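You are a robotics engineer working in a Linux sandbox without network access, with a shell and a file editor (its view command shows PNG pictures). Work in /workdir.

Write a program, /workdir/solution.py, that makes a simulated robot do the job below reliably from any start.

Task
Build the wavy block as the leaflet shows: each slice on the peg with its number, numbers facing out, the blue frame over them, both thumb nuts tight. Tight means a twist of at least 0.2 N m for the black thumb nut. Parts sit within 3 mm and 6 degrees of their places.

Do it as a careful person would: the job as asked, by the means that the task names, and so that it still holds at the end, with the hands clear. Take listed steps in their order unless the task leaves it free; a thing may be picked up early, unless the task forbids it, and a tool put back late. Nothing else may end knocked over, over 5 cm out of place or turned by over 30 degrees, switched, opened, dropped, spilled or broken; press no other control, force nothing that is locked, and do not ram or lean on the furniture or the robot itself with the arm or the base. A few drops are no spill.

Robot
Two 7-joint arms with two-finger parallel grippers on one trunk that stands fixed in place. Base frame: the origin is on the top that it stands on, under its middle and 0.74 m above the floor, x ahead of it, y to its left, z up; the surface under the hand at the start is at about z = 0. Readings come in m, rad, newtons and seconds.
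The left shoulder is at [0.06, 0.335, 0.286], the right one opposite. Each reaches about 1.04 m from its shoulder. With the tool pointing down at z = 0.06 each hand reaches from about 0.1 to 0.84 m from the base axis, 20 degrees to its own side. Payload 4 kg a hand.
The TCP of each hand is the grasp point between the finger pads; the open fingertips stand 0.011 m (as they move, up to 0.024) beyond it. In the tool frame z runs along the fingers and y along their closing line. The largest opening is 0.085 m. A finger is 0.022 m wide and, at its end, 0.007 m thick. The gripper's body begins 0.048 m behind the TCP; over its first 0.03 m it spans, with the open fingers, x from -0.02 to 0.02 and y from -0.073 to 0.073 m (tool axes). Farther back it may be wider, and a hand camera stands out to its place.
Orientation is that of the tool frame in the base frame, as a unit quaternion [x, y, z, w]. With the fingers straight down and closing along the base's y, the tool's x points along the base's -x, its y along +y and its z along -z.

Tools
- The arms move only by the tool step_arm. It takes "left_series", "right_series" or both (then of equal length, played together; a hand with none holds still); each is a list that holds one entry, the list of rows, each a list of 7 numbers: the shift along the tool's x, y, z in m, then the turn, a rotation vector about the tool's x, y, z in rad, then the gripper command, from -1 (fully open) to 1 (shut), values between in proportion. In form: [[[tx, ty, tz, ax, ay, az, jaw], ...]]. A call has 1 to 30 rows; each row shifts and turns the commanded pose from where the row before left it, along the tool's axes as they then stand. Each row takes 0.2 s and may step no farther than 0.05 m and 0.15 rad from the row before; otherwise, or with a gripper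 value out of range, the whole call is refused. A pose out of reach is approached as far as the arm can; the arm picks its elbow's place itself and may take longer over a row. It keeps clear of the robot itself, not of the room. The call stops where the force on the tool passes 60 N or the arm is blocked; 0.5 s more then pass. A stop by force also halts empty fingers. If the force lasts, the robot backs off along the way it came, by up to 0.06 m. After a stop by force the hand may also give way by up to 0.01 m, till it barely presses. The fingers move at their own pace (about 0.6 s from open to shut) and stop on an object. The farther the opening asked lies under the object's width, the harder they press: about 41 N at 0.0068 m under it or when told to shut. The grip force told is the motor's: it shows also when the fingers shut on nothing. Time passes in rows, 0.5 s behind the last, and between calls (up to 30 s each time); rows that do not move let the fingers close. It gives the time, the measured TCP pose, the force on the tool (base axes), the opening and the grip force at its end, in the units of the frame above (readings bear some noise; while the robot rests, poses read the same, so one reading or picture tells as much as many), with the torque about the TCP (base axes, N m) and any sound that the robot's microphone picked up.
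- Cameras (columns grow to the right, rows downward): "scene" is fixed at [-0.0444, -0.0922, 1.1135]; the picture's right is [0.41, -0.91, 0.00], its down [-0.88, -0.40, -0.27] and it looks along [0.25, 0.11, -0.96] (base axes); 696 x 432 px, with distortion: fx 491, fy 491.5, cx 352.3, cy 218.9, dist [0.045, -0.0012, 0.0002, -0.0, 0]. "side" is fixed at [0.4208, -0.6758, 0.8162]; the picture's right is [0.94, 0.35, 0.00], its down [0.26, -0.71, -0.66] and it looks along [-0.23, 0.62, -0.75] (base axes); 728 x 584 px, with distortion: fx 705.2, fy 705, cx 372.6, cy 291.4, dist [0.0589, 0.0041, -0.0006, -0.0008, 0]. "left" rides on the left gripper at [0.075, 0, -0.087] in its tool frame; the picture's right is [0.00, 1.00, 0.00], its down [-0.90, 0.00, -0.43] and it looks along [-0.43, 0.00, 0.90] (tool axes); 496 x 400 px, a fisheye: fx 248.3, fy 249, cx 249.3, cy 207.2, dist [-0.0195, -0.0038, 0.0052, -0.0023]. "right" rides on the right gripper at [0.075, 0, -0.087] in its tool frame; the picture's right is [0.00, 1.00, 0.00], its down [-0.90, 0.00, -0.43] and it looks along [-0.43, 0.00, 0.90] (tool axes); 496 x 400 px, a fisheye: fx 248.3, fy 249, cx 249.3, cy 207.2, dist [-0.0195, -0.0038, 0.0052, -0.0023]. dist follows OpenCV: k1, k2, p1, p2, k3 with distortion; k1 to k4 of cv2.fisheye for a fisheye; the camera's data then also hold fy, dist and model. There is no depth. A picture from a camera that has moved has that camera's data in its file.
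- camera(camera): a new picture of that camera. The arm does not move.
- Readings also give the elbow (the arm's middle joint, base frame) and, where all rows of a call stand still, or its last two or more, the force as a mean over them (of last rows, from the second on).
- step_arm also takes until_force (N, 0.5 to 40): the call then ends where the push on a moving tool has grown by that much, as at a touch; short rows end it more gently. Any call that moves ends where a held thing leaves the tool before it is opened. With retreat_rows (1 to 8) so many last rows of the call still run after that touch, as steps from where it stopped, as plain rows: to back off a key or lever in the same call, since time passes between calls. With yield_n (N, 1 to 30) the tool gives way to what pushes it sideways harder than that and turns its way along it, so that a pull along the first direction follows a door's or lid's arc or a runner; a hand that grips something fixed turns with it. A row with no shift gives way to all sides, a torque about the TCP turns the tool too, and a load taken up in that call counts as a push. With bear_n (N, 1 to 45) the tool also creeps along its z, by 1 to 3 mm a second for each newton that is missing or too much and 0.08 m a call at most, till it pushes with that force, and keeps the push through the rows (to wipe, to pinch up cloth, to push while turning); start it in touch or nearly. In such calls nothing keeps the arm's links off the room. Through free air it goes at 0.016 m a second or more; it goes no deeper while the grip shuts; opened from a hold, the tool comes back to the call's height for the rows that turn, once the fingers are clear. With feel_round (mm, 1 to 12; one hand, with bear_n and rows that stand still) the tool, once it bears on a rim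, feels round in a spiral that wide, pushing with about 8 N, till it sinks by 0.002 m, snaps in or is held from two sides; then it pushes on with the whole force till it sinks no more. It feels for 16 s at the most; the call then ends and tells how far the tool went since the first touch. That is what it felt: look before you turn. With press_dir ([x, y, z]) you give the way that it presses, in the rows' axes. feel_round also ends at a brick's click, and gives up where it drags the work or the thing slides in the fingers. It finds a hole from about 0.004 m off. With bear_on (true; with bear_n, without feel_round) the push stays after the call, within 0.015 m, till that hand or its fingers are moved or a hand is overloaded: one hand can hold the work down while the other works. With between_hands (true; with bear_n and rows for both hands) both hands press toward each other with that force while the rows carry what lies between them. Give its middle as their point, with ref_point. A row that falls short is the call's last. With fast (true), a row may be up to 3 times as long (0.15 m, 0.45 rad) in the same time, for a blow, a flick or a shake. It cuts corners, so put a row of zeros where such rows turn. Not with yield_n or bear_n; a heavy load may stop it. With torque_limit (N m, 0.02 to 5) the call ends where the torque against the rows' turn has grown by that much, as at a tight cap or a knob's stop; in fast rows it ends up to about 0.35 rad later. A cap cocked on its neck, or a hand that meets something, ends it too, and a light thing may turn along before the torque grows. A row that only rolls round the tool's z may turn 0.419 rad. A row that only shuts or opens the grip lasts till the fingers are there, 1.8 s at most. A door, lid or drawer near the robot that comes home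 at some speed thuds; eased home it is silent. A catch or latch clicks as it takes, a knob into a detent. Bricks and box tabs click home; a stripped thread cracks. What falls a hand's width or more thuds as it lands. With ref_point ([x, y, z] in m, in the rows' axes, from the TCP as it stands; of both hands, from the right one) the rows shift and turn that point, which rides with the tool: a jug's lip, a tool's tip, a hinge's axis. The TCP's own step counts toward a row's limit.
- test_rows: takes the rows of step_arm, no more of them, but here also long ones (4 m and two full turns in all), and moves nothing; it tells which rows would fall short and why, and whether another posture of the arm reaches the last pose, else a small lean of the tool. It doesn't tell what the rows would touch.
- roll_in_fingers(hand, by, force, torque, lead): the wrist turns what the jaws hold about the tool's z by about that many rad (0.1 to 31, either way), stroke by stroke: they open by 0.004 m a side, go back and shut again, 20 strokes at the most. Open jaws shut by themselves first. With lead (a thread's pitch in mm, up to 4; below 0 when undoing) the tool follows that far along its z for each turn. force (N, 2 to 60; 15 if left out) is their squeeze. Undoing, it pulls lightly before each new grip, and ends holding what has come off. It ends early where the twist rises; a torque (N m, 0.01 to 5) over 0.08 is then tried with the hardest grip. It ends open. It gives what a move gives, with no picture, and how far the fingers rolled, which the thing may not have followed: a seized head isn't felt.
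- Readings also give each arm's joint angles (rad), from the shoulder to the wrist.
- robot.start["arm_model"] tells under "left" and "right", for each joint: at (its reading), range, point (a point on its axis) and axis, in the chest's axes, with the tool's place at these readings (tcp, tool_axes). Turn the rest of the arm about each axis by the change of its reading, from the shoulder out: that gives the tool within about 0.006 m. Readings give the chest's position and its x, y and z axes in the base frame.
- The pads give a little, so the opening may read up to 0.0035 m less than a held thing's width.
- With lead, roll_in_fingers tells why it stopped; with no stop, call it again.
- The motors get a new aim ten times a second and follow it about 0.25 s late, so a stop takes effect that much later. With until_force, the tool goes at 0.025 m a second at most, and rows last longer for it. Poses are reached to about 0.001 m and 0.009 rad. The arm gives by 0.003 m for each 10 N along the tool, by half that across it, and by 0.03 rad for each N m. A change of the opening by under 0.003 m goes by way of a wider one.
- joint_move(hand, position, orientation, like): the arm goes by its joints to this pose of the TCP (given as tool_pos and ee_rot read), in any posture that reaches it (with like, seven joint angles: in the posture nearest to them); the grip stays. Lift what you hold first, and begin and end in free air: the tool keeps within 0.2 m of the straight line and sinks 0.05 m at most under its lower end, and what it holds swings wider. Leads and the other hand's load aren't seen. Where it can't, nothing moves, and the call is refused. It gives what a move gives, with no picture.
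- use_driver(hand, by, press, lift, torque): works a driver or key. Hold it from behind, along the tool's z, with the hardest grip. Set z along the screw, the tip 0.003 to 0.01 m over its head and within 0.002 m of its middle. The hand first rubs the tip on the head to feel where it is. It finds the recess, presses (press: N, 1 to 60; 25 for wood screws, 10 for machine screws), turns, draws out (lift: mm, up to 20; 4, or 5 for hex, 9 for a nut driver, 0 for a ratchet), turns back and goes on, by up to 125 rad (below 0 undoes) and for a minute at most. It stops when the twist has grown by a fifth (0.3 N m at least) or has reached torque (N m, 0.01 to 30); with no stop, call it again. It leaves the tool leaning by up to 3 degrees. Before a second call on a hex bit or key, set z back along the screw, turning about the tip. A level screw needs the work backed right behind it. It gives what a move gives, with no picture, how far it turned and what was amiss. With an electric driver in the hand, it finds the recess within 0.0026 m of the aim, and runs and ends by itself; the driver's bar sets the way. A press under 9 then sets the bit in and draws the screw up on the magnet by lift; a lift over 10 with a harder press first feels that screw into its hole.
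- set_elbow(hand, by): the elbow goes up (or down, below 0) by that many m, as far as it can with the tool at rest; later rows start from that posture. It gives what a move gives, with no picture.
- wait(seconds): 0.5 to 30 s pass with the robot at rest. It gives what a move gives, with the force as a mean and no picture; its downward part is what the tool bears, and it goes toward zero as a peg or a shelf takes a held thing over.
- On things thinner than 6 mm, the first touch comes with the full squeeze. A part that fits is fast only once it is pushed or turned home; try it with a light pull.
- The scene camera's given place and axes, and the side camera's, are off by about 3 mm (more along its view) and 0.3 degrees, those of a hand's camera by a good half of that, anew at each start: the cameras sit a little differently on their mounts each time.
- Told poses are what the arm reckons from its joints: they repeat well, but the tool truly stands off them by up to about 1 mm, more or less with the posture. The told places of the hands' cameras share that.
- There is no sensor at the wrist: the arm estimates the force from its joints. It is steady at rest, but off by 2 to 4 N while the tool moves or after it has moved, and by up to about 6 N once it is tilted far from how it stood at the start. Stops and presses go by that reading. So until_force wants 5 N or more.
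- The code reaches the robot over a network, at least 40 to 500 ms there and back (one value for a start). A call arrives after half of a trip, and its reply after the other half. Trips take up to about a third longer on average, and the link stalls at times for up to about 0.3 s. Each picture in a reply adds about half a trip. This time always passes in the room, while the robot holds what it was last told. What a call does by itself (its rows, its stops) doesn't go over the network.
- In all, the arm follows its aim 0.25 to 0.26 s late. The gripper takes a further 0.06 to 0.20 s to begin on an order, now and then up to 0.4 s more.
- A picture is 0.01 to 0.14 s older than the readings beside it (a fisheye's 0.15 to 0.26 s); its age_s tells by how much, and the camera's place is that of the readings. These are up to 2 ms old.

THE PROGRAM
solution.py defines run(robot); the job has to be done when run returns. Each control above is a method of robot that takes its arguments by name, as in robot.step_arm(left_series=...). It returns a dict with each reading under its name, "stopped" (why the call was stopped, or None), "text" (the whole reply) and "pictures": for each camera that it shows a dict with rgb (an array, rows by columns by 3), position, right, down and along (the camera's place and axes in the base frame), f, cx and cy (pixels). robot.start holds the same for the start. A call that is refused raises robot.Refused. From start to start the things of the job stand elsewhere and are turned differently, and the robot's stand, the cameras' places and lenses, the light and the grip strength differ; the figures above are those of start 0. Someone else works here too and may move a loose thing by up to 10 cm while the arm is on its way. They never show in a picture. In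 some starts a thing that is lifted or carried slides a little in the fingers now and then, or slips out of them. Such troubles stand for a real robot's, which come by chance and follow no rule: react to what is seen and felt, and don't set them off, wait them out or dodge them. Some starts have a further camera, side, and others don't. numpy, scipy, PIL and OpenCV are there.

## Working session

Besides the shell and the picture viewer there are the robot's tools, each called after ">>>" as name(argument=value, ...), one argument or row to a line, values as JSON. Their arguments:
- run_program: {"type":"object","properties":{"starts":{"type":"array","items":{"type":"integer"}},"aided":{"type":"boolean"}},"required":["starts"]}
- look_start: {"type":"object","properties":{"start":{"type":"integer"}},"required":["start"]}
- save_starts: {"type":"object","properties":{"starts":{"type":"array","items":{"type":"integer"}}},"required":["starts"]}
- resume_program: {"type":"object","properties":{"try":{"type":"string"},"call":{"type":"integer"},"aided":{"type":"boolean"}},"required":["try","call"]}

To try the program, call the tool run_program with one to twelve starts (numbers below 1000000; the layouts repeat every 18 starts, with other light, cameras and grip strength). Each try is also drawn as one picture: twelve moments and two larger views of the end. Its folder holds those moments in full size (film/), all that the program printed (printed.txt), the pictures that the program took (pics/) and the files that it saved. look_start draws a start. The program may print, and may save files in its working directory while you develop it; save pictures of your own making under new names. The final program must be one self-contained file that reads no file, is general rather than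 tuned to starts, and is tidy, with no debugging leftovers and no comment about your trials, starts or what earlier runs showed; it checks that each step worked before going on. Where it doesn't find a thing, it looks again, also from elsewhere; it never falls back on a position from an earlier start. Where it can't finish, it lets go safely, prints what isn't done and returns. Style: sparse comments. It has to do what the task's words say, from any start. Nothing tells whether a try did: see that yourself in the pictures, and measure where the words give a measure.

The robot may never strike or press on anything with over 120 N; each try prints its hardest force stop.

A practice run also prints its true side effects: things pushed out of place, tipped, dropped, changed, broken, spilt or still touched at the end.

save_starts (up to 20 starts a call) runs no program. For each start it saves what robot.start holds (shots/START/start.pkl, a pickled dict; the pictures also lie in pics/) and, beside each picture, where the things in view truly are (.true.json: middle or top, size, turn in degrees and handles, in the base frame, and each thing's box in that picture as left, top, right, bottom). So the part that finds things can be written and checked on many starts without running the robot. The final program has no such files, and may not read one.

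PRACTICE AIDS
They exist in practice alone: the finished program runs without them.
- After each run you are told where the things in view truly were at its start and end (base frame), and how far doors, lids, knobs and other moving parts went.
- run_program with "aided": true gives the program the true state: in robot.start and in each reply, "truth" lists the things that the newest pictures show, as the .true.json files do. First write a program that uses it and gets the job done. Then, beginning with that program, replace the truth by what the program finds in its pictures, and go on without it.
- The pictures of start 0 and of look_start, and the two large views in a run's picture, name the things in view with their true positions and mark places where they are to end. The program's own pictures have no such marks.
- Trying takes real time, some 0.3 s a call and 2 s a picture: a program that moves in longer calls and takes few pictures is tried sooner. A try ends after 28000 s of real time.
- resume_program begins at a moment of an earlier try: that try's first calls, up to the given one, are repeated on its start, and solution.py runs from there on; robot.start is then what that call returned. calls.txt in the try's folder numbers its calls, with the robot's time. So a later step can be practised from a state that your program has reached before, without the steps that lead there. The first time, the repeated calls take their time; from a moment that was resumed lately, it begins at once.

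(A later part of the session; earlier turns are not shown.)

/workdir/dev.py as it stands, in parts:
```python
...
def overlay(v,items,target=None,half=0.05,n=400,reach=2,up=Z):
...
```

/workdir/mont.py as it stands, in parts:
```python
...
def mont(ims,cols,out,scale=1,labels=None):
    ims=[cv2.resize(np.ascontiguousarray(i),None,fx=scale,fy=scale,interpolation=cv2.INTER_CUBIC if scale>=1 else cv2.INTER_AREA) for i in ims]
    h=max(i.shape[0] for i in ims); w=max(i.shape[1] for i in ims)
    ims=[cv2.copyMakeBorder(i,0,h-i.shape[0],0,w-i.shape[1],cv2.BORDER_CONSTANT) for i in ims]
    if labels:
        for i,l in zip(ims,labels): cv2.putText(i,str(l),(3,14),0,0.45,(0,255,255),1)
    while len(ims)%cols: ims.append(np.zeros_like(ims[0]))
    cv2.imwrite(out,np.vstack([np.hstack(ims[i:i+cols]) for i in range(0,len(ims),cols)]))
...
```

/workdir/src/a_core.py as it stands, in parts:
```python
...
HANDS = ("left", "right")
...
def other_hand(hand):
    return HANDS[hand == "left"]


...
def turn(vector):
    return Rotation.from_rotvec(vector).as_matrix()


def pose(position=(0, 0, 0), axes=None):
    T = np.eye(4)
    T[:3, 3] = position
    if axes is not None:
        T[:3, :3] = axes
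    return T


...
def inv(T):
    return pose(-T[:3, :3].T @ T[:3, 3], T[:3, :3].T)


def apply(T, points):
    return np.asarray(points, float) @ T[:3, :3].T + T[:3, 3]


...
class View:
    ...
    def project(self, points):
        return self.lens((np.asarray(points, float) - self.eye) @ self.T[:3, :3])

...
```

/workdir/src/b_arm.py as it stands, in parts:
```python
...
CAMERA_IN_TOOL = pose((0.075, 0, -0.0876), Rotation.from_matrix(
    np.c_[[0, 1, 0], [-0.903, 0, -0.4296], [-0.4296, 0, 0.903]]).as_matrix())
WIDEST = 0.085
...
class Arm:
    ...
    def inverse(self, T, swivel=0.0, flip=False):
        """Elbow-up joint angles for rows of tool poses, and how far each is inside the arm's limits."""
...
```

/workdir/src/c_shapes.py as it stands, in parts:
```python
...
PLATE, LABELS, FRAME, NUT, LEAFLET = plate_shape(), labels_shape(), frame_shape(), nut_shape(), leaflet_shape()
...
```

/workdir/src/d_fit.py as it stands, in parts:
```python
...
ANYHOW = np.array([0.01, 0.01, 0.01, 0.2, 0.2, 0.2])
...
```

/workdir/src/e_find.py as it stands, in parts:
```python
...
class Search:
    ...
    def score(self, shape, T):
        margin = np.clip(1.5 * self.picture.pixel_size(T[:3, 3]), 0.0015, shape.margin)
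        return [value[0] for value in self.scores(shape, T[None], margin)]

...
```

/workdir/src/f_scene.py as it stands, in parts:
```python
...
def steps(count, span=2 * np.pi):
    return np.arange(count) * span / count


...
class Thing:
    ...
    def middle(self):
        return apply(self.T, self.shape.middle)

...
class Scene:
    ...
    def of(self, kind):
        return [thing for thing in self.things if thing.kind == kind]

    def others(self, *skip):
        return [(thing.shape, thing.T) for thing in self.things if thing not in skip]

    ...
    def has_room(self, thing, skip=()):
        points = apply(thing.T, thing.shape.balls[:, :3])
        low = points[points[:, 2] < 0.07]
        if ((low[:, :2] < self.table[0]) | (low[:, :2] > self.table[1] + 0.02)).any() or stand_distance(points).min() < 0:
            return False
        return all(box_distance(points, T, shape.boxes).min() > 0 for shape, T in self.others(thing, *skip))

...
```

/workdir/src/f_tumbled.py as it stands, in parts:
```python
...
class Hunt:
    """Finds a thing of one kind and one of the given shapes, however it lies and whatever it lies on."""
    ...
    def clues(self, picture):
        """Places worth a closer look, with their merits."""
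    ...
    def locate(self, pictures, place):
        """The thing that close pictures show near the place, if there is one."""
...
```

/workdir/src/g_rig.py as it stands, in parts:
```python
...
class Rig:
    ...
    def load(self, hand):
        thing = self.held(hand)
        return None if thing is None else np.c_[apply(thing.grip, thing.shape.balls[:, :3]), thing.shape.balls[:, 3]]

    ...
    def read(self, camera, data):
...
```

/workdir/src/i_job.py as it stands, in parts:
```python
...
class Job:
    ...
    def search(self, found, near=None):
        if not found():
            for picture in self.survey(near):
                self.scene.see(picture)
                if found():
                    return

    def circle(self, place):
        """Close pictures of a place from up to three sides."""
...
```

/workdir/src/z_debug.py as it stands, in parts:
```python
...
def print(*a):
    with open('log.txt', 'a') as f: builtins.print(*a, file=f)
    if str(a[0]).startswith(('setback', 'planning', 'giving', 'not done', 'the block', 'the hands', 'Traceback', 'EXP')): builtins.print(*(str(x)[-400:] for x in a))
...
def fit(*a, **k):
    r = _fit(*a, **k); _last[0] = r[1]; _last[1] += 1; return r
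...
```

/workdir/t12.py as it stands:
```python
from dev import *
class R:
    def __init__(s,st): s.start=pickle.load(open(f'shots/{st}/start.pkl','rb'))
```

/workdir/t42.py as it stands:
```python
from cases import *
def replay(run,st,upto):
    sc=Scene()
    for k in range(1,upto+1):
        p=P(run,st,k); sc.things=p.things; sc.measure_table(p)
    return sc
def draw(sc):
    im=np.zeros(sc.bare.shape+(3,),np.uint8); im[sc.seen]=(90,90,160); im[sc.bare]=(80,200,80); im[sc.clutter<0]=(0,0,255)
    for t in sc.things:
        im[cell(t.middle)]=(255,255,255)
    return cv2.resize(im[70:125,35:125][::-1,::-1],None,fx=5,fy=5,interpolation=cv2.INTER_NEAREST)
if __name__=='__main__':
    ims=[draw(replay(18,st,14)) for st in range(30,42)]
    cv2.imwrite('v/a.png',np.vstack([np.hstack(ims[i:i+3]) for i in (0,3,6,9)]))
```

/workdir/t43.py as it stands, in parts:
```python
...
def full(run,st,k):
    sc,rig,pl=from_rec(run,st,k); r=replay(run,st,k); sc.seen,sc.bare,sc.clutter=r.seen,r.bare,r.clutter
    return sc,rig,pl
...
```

View /workdir/v/m2.png

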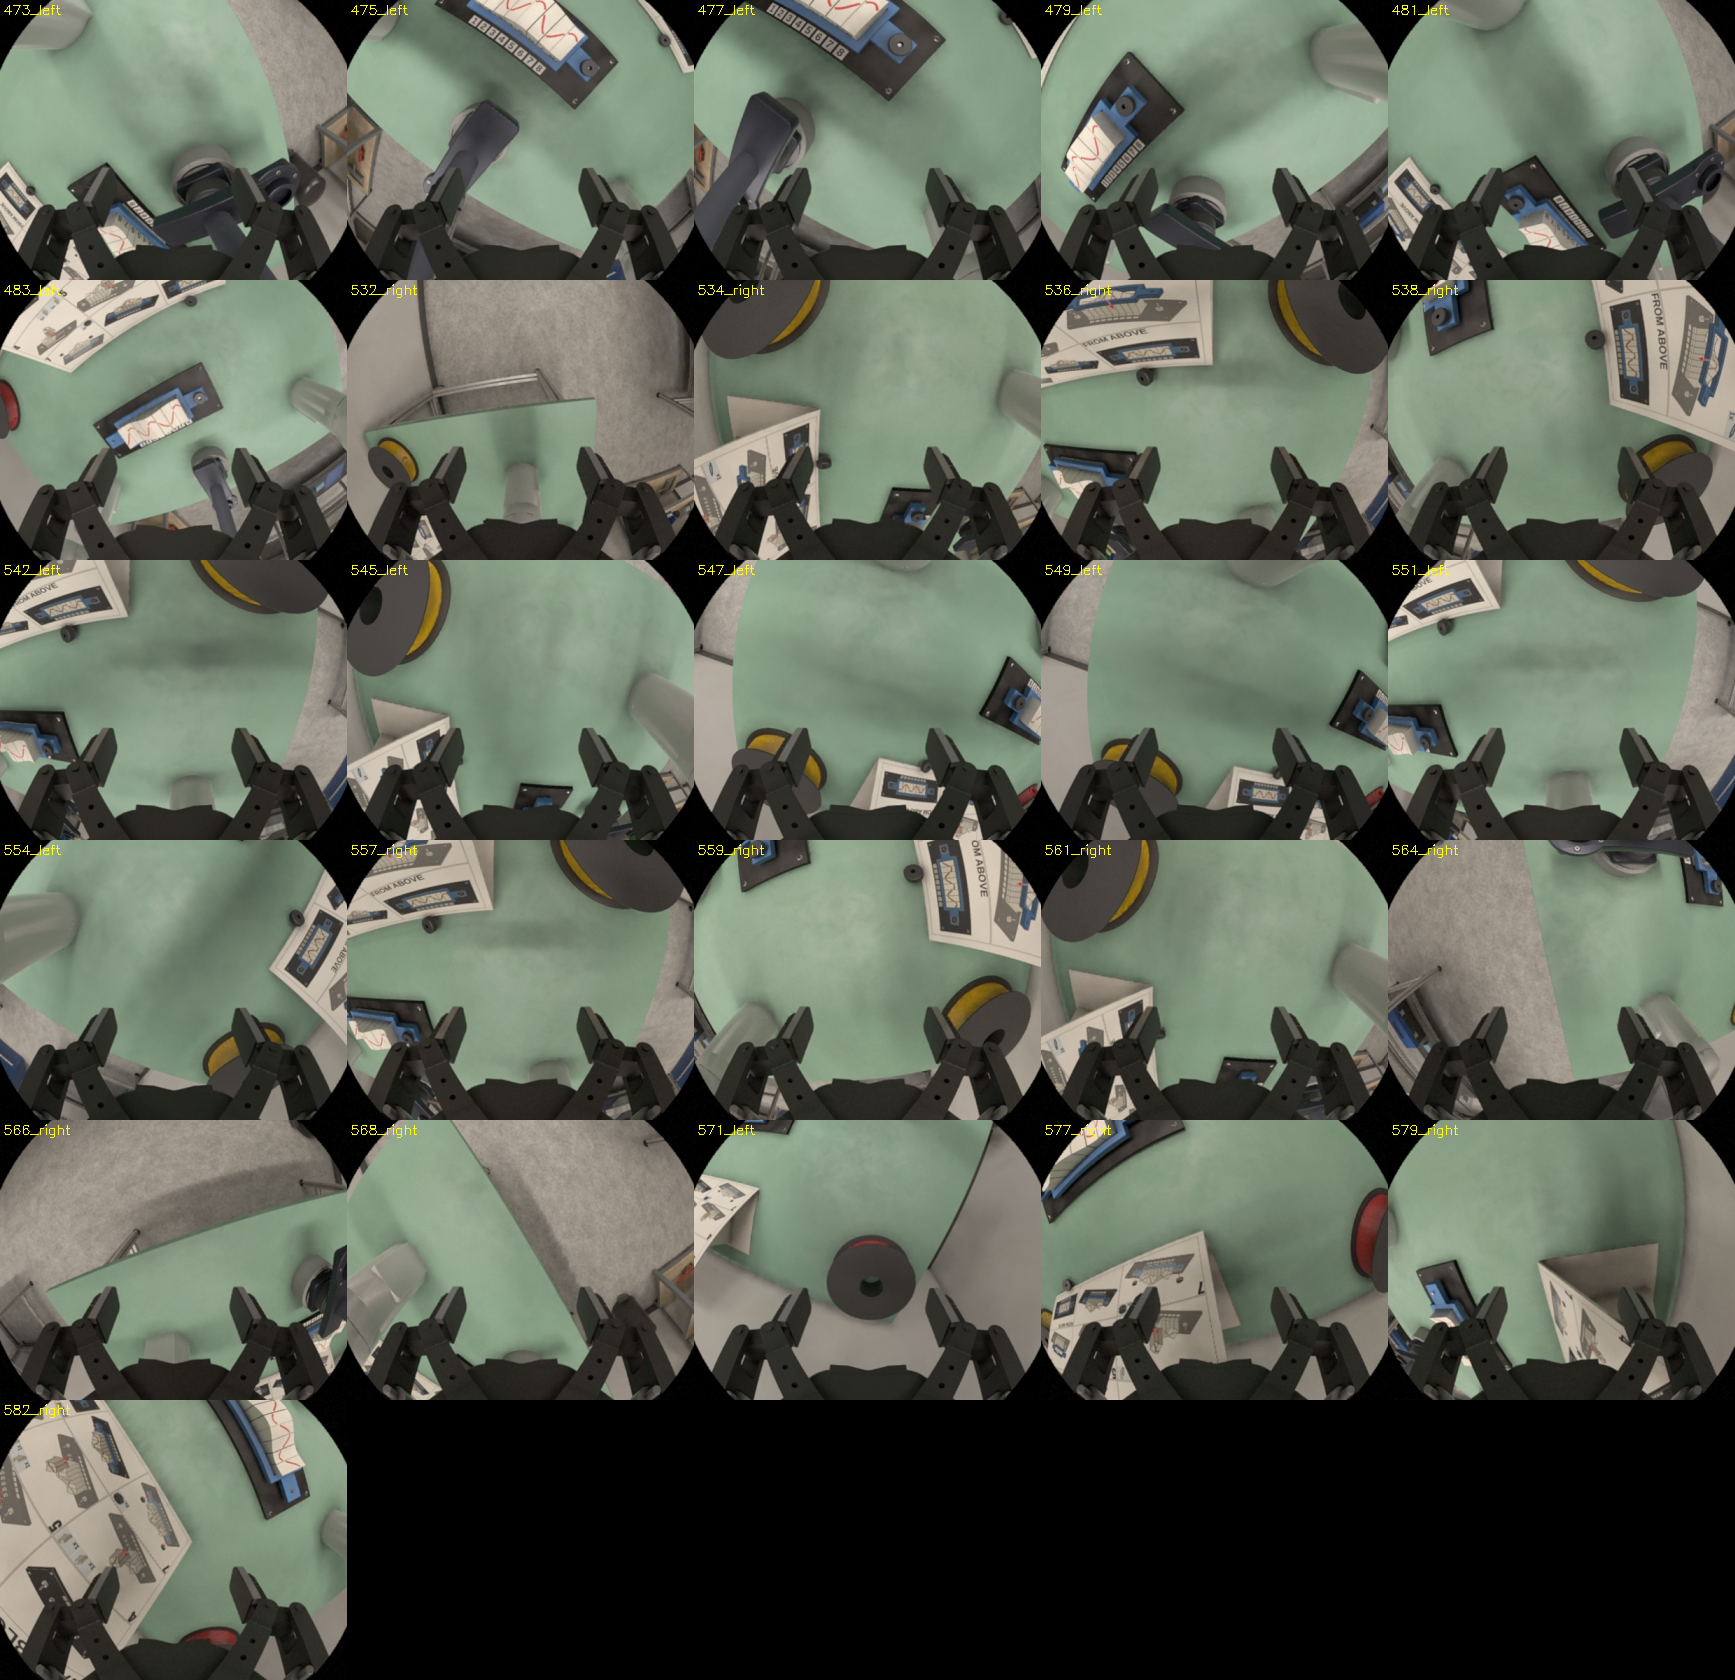

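```bash
cd /workdir && cat t32.py | head -30; cat > raw.py <<'E'
from t43 import *
def rawpic(rig,folder,name):
    d=json.load(open(f'{folder}/pics/{name}.json')); d['rgb']=cv2.imread(f'{folder}/pics/{name}.png')[:,:,::-1].copy()
    cam=name.split('_')[1]
    if cam in HANDS:
        tool=View(d).told@inv(CAMERA_IN_TOOL)
        q,s=rig.arms[cam].inverse([tool])
        rig.state[cam+'_joint angles']=q[0]; rig.state[cam+'_gripper_width']=WIDEST
        o=other_hand(cam); side=1 if o=='left' else -1
        rig.state[o+'_joint angles']=np.array((side*1.2,0.1,0,1.7,0,1.3,0))*rig.arms[o].signs
    p=rig.read(cam,d); p.name=name; return p
E
cat > t51.py <<'E'
from raw import *
k=int(sorted(glob.glob('runs/027_start62/p*.pkl'))[-1][-7:-4])
sc,rig,pl=full(27,62,k)
sc.things=[t for t in sc.things if not(t.kind=='nut' and t.T[1,3]>0)]
print([(t.kind,t.middle.round(3)) for t in sc.things if t.kind in('nut','leaflet','plate')], sc.table)
print('leaflet',sc.of('leaflet')[0].T)
F='runs/026_start62'
h=Hunt(sc,'nut',[NUT])
for n in '450_right 451_scene 453_right 454_scene 456_right 463_scene 465_right 571_left'.split():
    p=rawpic(rig,F,n); print(n,[(round(float(m),2),q.round(3).tolist()) for m,q in sorted(h.clues(p),key=lambda c:-c[0])[:6]])
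_s=Hunt.settle
def st(self,shape,T,ps):
    r=_s(self,shape,T,ps); t=Thing('nut',NUT,r[0]); print('    settle',t.middle.round(3),'tilt',np.degrees(np.arccos(r[0][2,2])).round(),'edges %.2f merit %.2f'%r[1:],'outline %.2f'%np.mean([self.search(p).score(shape,r[0])[0] for p in ps]),'room',sc.has_room(t)); res.append(r); return r
Hunt.settle=st
ims=[]
for names,place in (('458_right 460_right 462_right',(0.382,-0.14,0.01)),('577_right 579_right 582_right',None)):
    ps=[rawpic(rig,F,n) for n in names.split()]
    if place is None:
        place=np.mean([p.tool[:3,3] for p in ps],0)*(1,1,0)+Z*0.01
    res=[]; t=h.locate(ps,np.array(place)); print(place,t and t.middle)
    T=t.T if t else max(res,key=lambda r:r[2])[0] if res else pose(place)
    ims+=[overlay(p,[(NUT,T)],target=apply(T,NUT.middle),half=0.035,n=400) for p in ps]
mont(ims,3,'v/a.png')
E
time python3 t51.py
```

```text
from drops import *
from t12 import R
def located():
    if os.path.exists('located.pkl'): return pickle.load(open('located.pkl','rb'))
    out={}
    for d in D:
        v=views(d); sc=Scene(); sc.things=v[-1].things; sc.table=v[-1].rec['table']; sc.bare=v[-1].rec['bare']
        h=Hunt(sc,d[1],[SLICES[d[5]] if d[5] else SH[d[1]]])
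        close=v[2:] if len(v)>3 else [p for p in v if p.hand]
        r=h.locate(close,np.array(d[3])+(0.01,-0.01,0))
        out[d]=r and r.T
    pickle.dump(out,open('located.pkl','wb')); return out
if __name__=='__main__':
  L=located(); sel=sys.argv[1:]
  for d in D:
    if sel and d[1] not in sel and str(d[0])+'_'+str(d[2]) not in sel and str(d[0]) not in sel: continue
    if L[d] is None: print(d,'not located'); continue
    p=P(12,d[0],d[2]); sc=Scene(); sc.things=p.things; sc.table=p.rec['table']; sc.bare=p.rec['bare']
    rig=Rig(R(d[0]),sc); rig.state.update(p.rec['state']); pl=Planner(rig)
    t=Thing(d[1],SLICES[d[5]] if d[5] else SH[d[1]],L[d]); t.number=d[5] or None; sc.things.append(t)
    homes={'slice':[PEGS[t.number or 1]],'frame':[FRAME_SEAT],'nut':NUT_SEATS}[t.kind]
    s=f'{d[0]}_{d[2]} {d[1]} at {t.middle.round(3)} tilt {np.degrees(np.arccos(t.T[2,2])):.0f}: '; t0=time.time()
    for k in range(5):
        try: q=pl.plan(t,homes)
        except Trouble as e: s+='FAIL '+str(e); break
        n=q.grasp.name
        s+=f' | {q.hand[0]}'+(' final' if q.final else f' w={n[0]} yaw={np.degrees(n[1]):.0f} lean={np.degrees(n[2]):.0f} tool tilt {np.degrees(np.arccos(-(t.T@q.grasp.pose)[2,2])):.0f}->{np.degrees(np.arccos(-(q.goal@q.grasp.pose)[2,2])):.0f} to {q.goal[:2,3].round(2)} tilt {np.degrees(np.arccos(q.goal[2,2])):.0f}')
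        t.T=q.goal
        if q.final: break
    print(s,f't={time.time()-t0:.0f}',flush=True)
[('plate', array([0.189, 0.061, 0.021])), ('leaflet', array([ 0.461, -0.027,  0.133])), ('nut', array([ 0.189, -0.053,  0.041]))] [[-0.1496 -0.5328]
 [ 0.6334  0.651 ]]
leaflet [[-0.004   0.465  -0.8853  0.39  ]
 [-1.     -0.0051  0.0019 -0.0267]
 [-0.0036  0.8853  0.465   0.0022]
 [ 0.      0.      0.      1.    ]]
450_right [(0.67, [0.381, -0.134, -0.006]), (0.64, [0.025, 0.072, 0.005])]
451_scene []
453_right [(0.64, [0.373, -0.136, 0.025])]
454_scene []
456_right [(0.67, [0.375, -0.14, 0.013])]
463_scene []
465_right []
571_left [(0.63, [0.434, 0.188, 0.009])]
    settle [ 0.377 -0.136  0.012] tilt 90.0 edges 0.26 merit 0.26 outline 0.67 room True
    settle [ 0.381 -0.138  0.012] tilt 90.0 edges 0.24 merit 0.24 outline 0.59 room True
    settle [ 0.377 -0.136  0.012] tilt 90.0 edges 0.26 merit 0.26 outline 0.67 room True
    settle [ 0.38  -0.137  0.014] tilt 151.0 edges 0.42 merit 0.17 outline 0.76 room True
    settle [ 0.378 -0.14   0.012] tilt 90.0 edges 0.25 merit 0.25 outline 0.64 room True
    settle [ 0.38  -0.137  0.014] tilt 151.0 edges 0.42 merit 0.17 outline 0.76 room True
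    settle [ 0.381 -0.139  0.007] tilt 0.0 edges 0.41 merit 0.41 outline 0.74 room True
    settle [ 0.377 -0.138  0.012] tilt 90.0 edges 0.28 merit 0.28 outline 0.71 room True
    settle [ 0.381 -0.139  0.012] tilt 90.0 edges 0.24 merit 0.24 outline 0.60 room True
    settle [ 0.381 -0.139  0.007] tilt 0.0 edges 0.41 merit 0.41 outline 0.74 room True
    settle [ 0.378 -0.14   0.012] tilt 90.0 edges 0.26 merit 0.26 outline 0.59 room True
    settle [ 0.381 -0.139  0.007] tilt 0.0 edges 0.41 merit 0.41 outline 0.74 room True
    settle [ 0.381 -0.138  0.008] tilt 0.0 edges 0.39 merit 0.39 outline 0.69 room True
    settle [ 0.382 -0.138  0.013] tilt 90.0 edges 0.25 merit 0.25 outline 0.64 room True
    settle [ 0.381 -0.139  0.007] tilt 0.0 edges 0.41 merit 0.41 outline 0.74 room True
(0.382, -0.14, 0.01) None
    settle [0.427 0.187 0.013] tilt 90.0 edges 0.16 merit 0.16 outline 0.40 room True
    settle [ 0.426  0.178 -0.   ] tilt 108.0 edges 0.47 merit 0.22 outline 0.46 room True
    settle [0.439 0.184 0.013] tilt 90.0 edges 0.20 merit 0.20 outline 0.39 room True
    settle [0.425 0.187 0.013] tilt 90.0 edges 0.16 merit 0.16 outline 0.42 room True
    settle [0.439 0.181 0.013] tilt 90.0 edges 0.25 merit 0.25 outline 0.49 room True
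    settle [ 0.425  0.177 -0.004] tilt 110.0 edges 0.49 merit 0.24 outline 0.44 room True
    settle [0.421 0.187 0.013] tilt 90.0 edges 0.16 merit 0.16 outline 0.40 room True
    settle [0.433 0.186 0.013] tilt 90.0 edges 0.13 merit 0.13 outline 0.40 room True
    settle [0.427 0.185 0.013] tilt 90.0 edges 0.14 merit 0.14 outline 0.40 room True
    settle [0.427 0.187 0.013] tilt 90.0 edges 0.15 merit 0.15 outline 0.42 room True
[0.4144 0.1778 0.01  ] None
real	0m25.930s
user	0m25.382s
sys	0m0.327s
```

View /workdir/v/a.png

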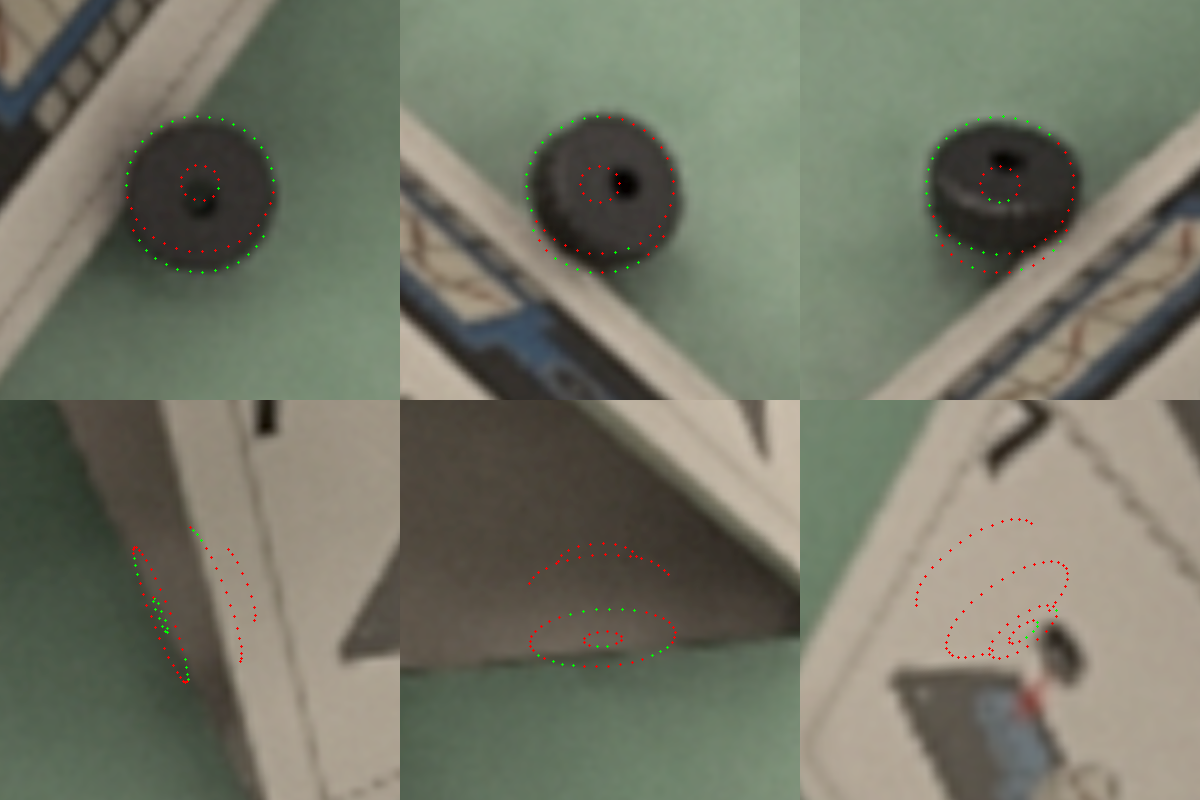

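```bash
cd /workdir && python3 - <<'E'
import json,glob
for f in glob.glob('shots/8/pics/*scene.true.json'):
    for t in json.load(open(f))['things']:
        if t['name'] in('leaflet','filament spool'): print(t)
E
cat drops.py | head -40; cat > t52.py <<'E'
from raw import *
k=int(sorted(glob.glob('runs/027_start62/p*.pkl'))[-1][-7:-4])
sc,rig,pl=full(27,62,k)
sc.things=[t for t in sc.things if not(t.kind=='nut' and t.T[1,3]>0)]
F='runs/026_start62'
ps=[rawpic(rig,F,n) for n in '458_right 460_right 462_right'.split()]
h=Hunt(sc,'nut',[NUT]); ss=[h.search(p) for p in ps]
out=[]; t0=time.time()
for tilt in (0,25,50,130,155):
  for yaw in steps(6 if tilt else 1):
    T=pose((0.381,-0.139,0.009),turn(Z*yaw)@turn(Y*np.radians(tilt)))@pose(-NUT.middle)
    T,e,_=fit(NUT,T,ps,ANYHOW,others=sc.others())
    o=np.mean([s.score(NUT,T)[0] for s in ss]); out.append((e,T))
    print(tilt,round(np.degrees(yaw)),'->',apply(T,NUT.middle).round(4),T[:3,2].round(2),'edges %.2f outline %.2f'%(e,o),sc.has_room(Thing('nut',NUT,T)))
print(time.time()-t0)
T=max(out,key=lambda o:o[0])[1]; pickle.dump(T,open('nut62.pkl','wb'))
ims=[overlay(p,[(NUT,T)],target=apply(T,NUT.middle),half=0.035,n=400) for p in ps]
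L=sc.of('leaflet')[0].T
for n in '534_right 577_right 579_right'.split():
    p=rawpic(rig,F,n); im=cv2.resize(p.rgb[:,:,::-1],None,fx=1,fy=1).copy()
    for x in (-0.21,0.21):
        tri=np.array([(x,0,0),(x,0.297,0),(x,0.093,-0.177),(x,0,0)])
        for a,b in zip(tri,tri[1:]):
            for u in p.project(apply(L,np.linspace(a,b,25))): cv2.circle(im,tuple(np.int32(u).tolist()),1,(0,0,255),-1)
    ims.append(im)
mont(ims,3,'v/a.png')
E
python3 t52.py
```

```text
{'name': 'leaflet', 'centre': [0.49, -0.024, 0.133], 'size': [0.42, 0.193, 0.265], 'yaw': -90.0, 'tilt': 0, 'foot_top_z': [0.0, 0.265], 'box': [247, 41, 388, 204]}
{'name': 'filament spool', 'centre': [0.505, -0.41, 0.033], 'size': [0.2, 0.2, 0.065], 'yaw': 90.0, 'tilt': 0, 'foot_top_z': [0.0, 0.065], 'box': [375, 46, 435, 105]}
from dev import *
import re
D=[(0,'nut',40,(0.015,0.275,0.013),90,0),(0,'slice',48,(0.136,0.027,0.009),90,3),(0,'nut',56,(0.255,-0.087,0.02),0,0),(0,'slice',64,(0.391,0.017,0.023),90,4),(0,'slice',72,(0.215,0.046,0.018),78,5),
(2,'nut',37,(0.255,0.182,0.02),0,0),(2,'slice',45,(0.245,0.069,0.041),0,3),(2,'nut',53,(0.578,-0.17,0.008),180,0),(2,'slice',61,(0.093,-0.028,0.009),90,4),(2,'slice',69,(0.121,-0.01,0.053),0,5),(2,'frame',77,(0.298,0.119,0.024),8,0),
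(3,'slice',50,(0.08,0.011,0.009),90,3),(3,'nut',58,(0.332,-0.149,0.008),180,0),(3,'slice',66,(0.075,-0.064,0.015),110,4),(3,'slice',74,(0.132,0.172,0.035),0,5),(3,'frame',82,(0.216,0.048,0.017),8,0),
(6,'slice',40,(0.357,-0.012,0.02),100,3),(6,'nut',48,(0.319,-0.071,0.02),0,0),(6,'slice',56,(0.316,-0.166,0.046),0,4),(6,'slice',64,(0.146,-0.107,0.009),90,5),(6,'frame',72,(0.231,-0.035,0.023),7,0),
(7,'nut',44,(-0.015,0.183,0.008),0,0),(7,'slice',52,(0.417,0.18,0.017),91,3),(7,'slice',62,(0.189,0.122,0.014),97,4),(7,'frame',75,(0.316,0.209,0.047),45,0),
(11,'nut',42,(0.233,0.181,0.008),180,0),(11,'slice',50,(0.079,-0.075,0.009),90,3),(11,'nut',58,(0.264,-0.166,0.02),0,0),(11,'slice',63,(0.179,-0.232,0.009),90,4),(11,'slice',71,(0.162,0.044,0.009),90,5),(11,'frame',79,(0.233,-0.14,0.019),0,0)]
def views(d):
    ps=[P(12,d[0],d[2])]
    while ps[0].hand: ps.insert(0,P(12,d[0],int(ps[0].name[1:])-1))
    return [P(12,d[0],int(ps[0].name[1:])-1)]+ps
if __name__=='__main__':
    ims=[];lab=[]
    for d in D:
        if d[1]=='nut':
            v=views(d)
            for p in (v[0],v[1],v[-1]):
                ims.append(virt(p,d[3],0.04,200)[0]); lab.append(f'{d[0]} {p.name} t{d[4]}')
    mont(ims,6,'v/a.png',1,lab)
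    ims=[];lab=[]
    for d in D:
        if d[1]=='slice':
            v=views(d); p=v[-1]
            ims.append(virt(p,d[3],0.08,220)[0]); lab.append(f'{d[0]} {p.name} t{d[4]}')
    mont(ims,6,'v/b.png',1,lab)
0 0 -> [ 0.3812 -0.1386  0.0066] [ 0.   -0.02  1.  ] edges 0.42 outline 0.74 True
25 0 -> [ 0.3798 -0.1377  0.0086] [ 0.46 -0.16  0.87] edges 0.37 outline 0.71 True
25 60 -> [ 0.3807 -0.1391  0.0075] [0.19 0.38 0.91] edges 0.32 outline 0.74 True
25 120 -> [ 0.3816 -0.1387  0.0091] [-0.33  0.36  0.87] edges 0.67 outline 0.78 True
25 180 -> [ 0.3816 -0.1387  0.0091] [-0.35  0.33  0.88] edges 0.66 outline 0.74 True
25 240 -> [ 0.3814 -0.1372  0.0109] [-0.22 -0.48  0.85] edges 0.36 outline 0.63 True
25 300 -> [ 0.3802 -0.1373  0.0092] [ 0.28 -0.35  0.89] edges 0.39 outline 0.71 True
50 0 -> [ 0.379  -0.1379  0.01  ] [0.81 0.   0.58] edges 0.29 outline 0.70 True
50 60 -> [ 0.3798 -0.1401  0.008 ] [0.53 0.63 0.56] edges 0.29 outline 0.77 True
50 120 -> [ 0.3818 -0.1388  0.0102] [-0.35  0.46  0.82] edges 0.63 outline 0.79 True
50 180 -> [ 0.3822 -0.1376  0.0103] [-0.74 -0.05  0.67] edges 0.29 outline 0.72 True
50 240 -> [ 0.3814 -0.1382  0.0089] [-0.39 -0.6   0.7 ] edges 0.25 outline 0.66 True
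50 300 -> [ 0.3828 -0.1379  0.0126] [ 0.24 -0.68  0.69] edges 0.25 outline 0.61 True
130 0 -> [ 0.3799 -0.1388  0.0107] [ 0.58  0.08 -0.81] edges 0.22 outline 0.73 True
130 60 -> [ 0.3805 -0.1392  0.0116] [ 0.33  0.51 -0.8 ] edges 0.21 outline 0.71 True
130 120 -> [ 0.3812 -0.1392  0.0088] [-0.27  0.58 -0.77] edges 0.26 outline 0.68 True
130 180 -> [ 0.3825 -0.138   0.012 ] [-0.66 -0.01 -0.75] edges 0.29 outline 0.69 True
130 240 -> [ 0.3817 -0.1368  0.0128] [-0.34 -0.51 -0.79] edges 0.33 outline 0.74 True
130 300 -> [ 0.3806 -0.1384  0.0076] [ 0.4  -0.6  -0.69] edges 0.27 outline 0.62 True
155 0 -> [ 0.3807 -0.1389  0.0116] [ 0.23  0.12 -0.96] edges 0.28 outline 0.74 True
155 60 -> [ 0.3809 -0.1387  0.0129] [ 0.12  0.3  -0.95] edges 0.30 outline 0.74 True
155 120 -> [ 0.3812 -0.1386  0.0136] [-0.15  0.35 -0.93] edges 0.33 outline 0.69 True
155 180 -> [ 0.3814 -0.1384  0.0128] [-0.31  0.11 -0.95] edges 0.34 outline 0.71 True
155 240 -> [ 0.3819 -0.1379  0.0122] [-0.27 -0.2  -0.94] edges 0.30 outline 0.70 True
155 300 -> [ 0.38   -0.1374  0.0101] [ 0.12 -0.28 -0.95] edges 0.34 outline 0.73 True
0.8991241455078125
```

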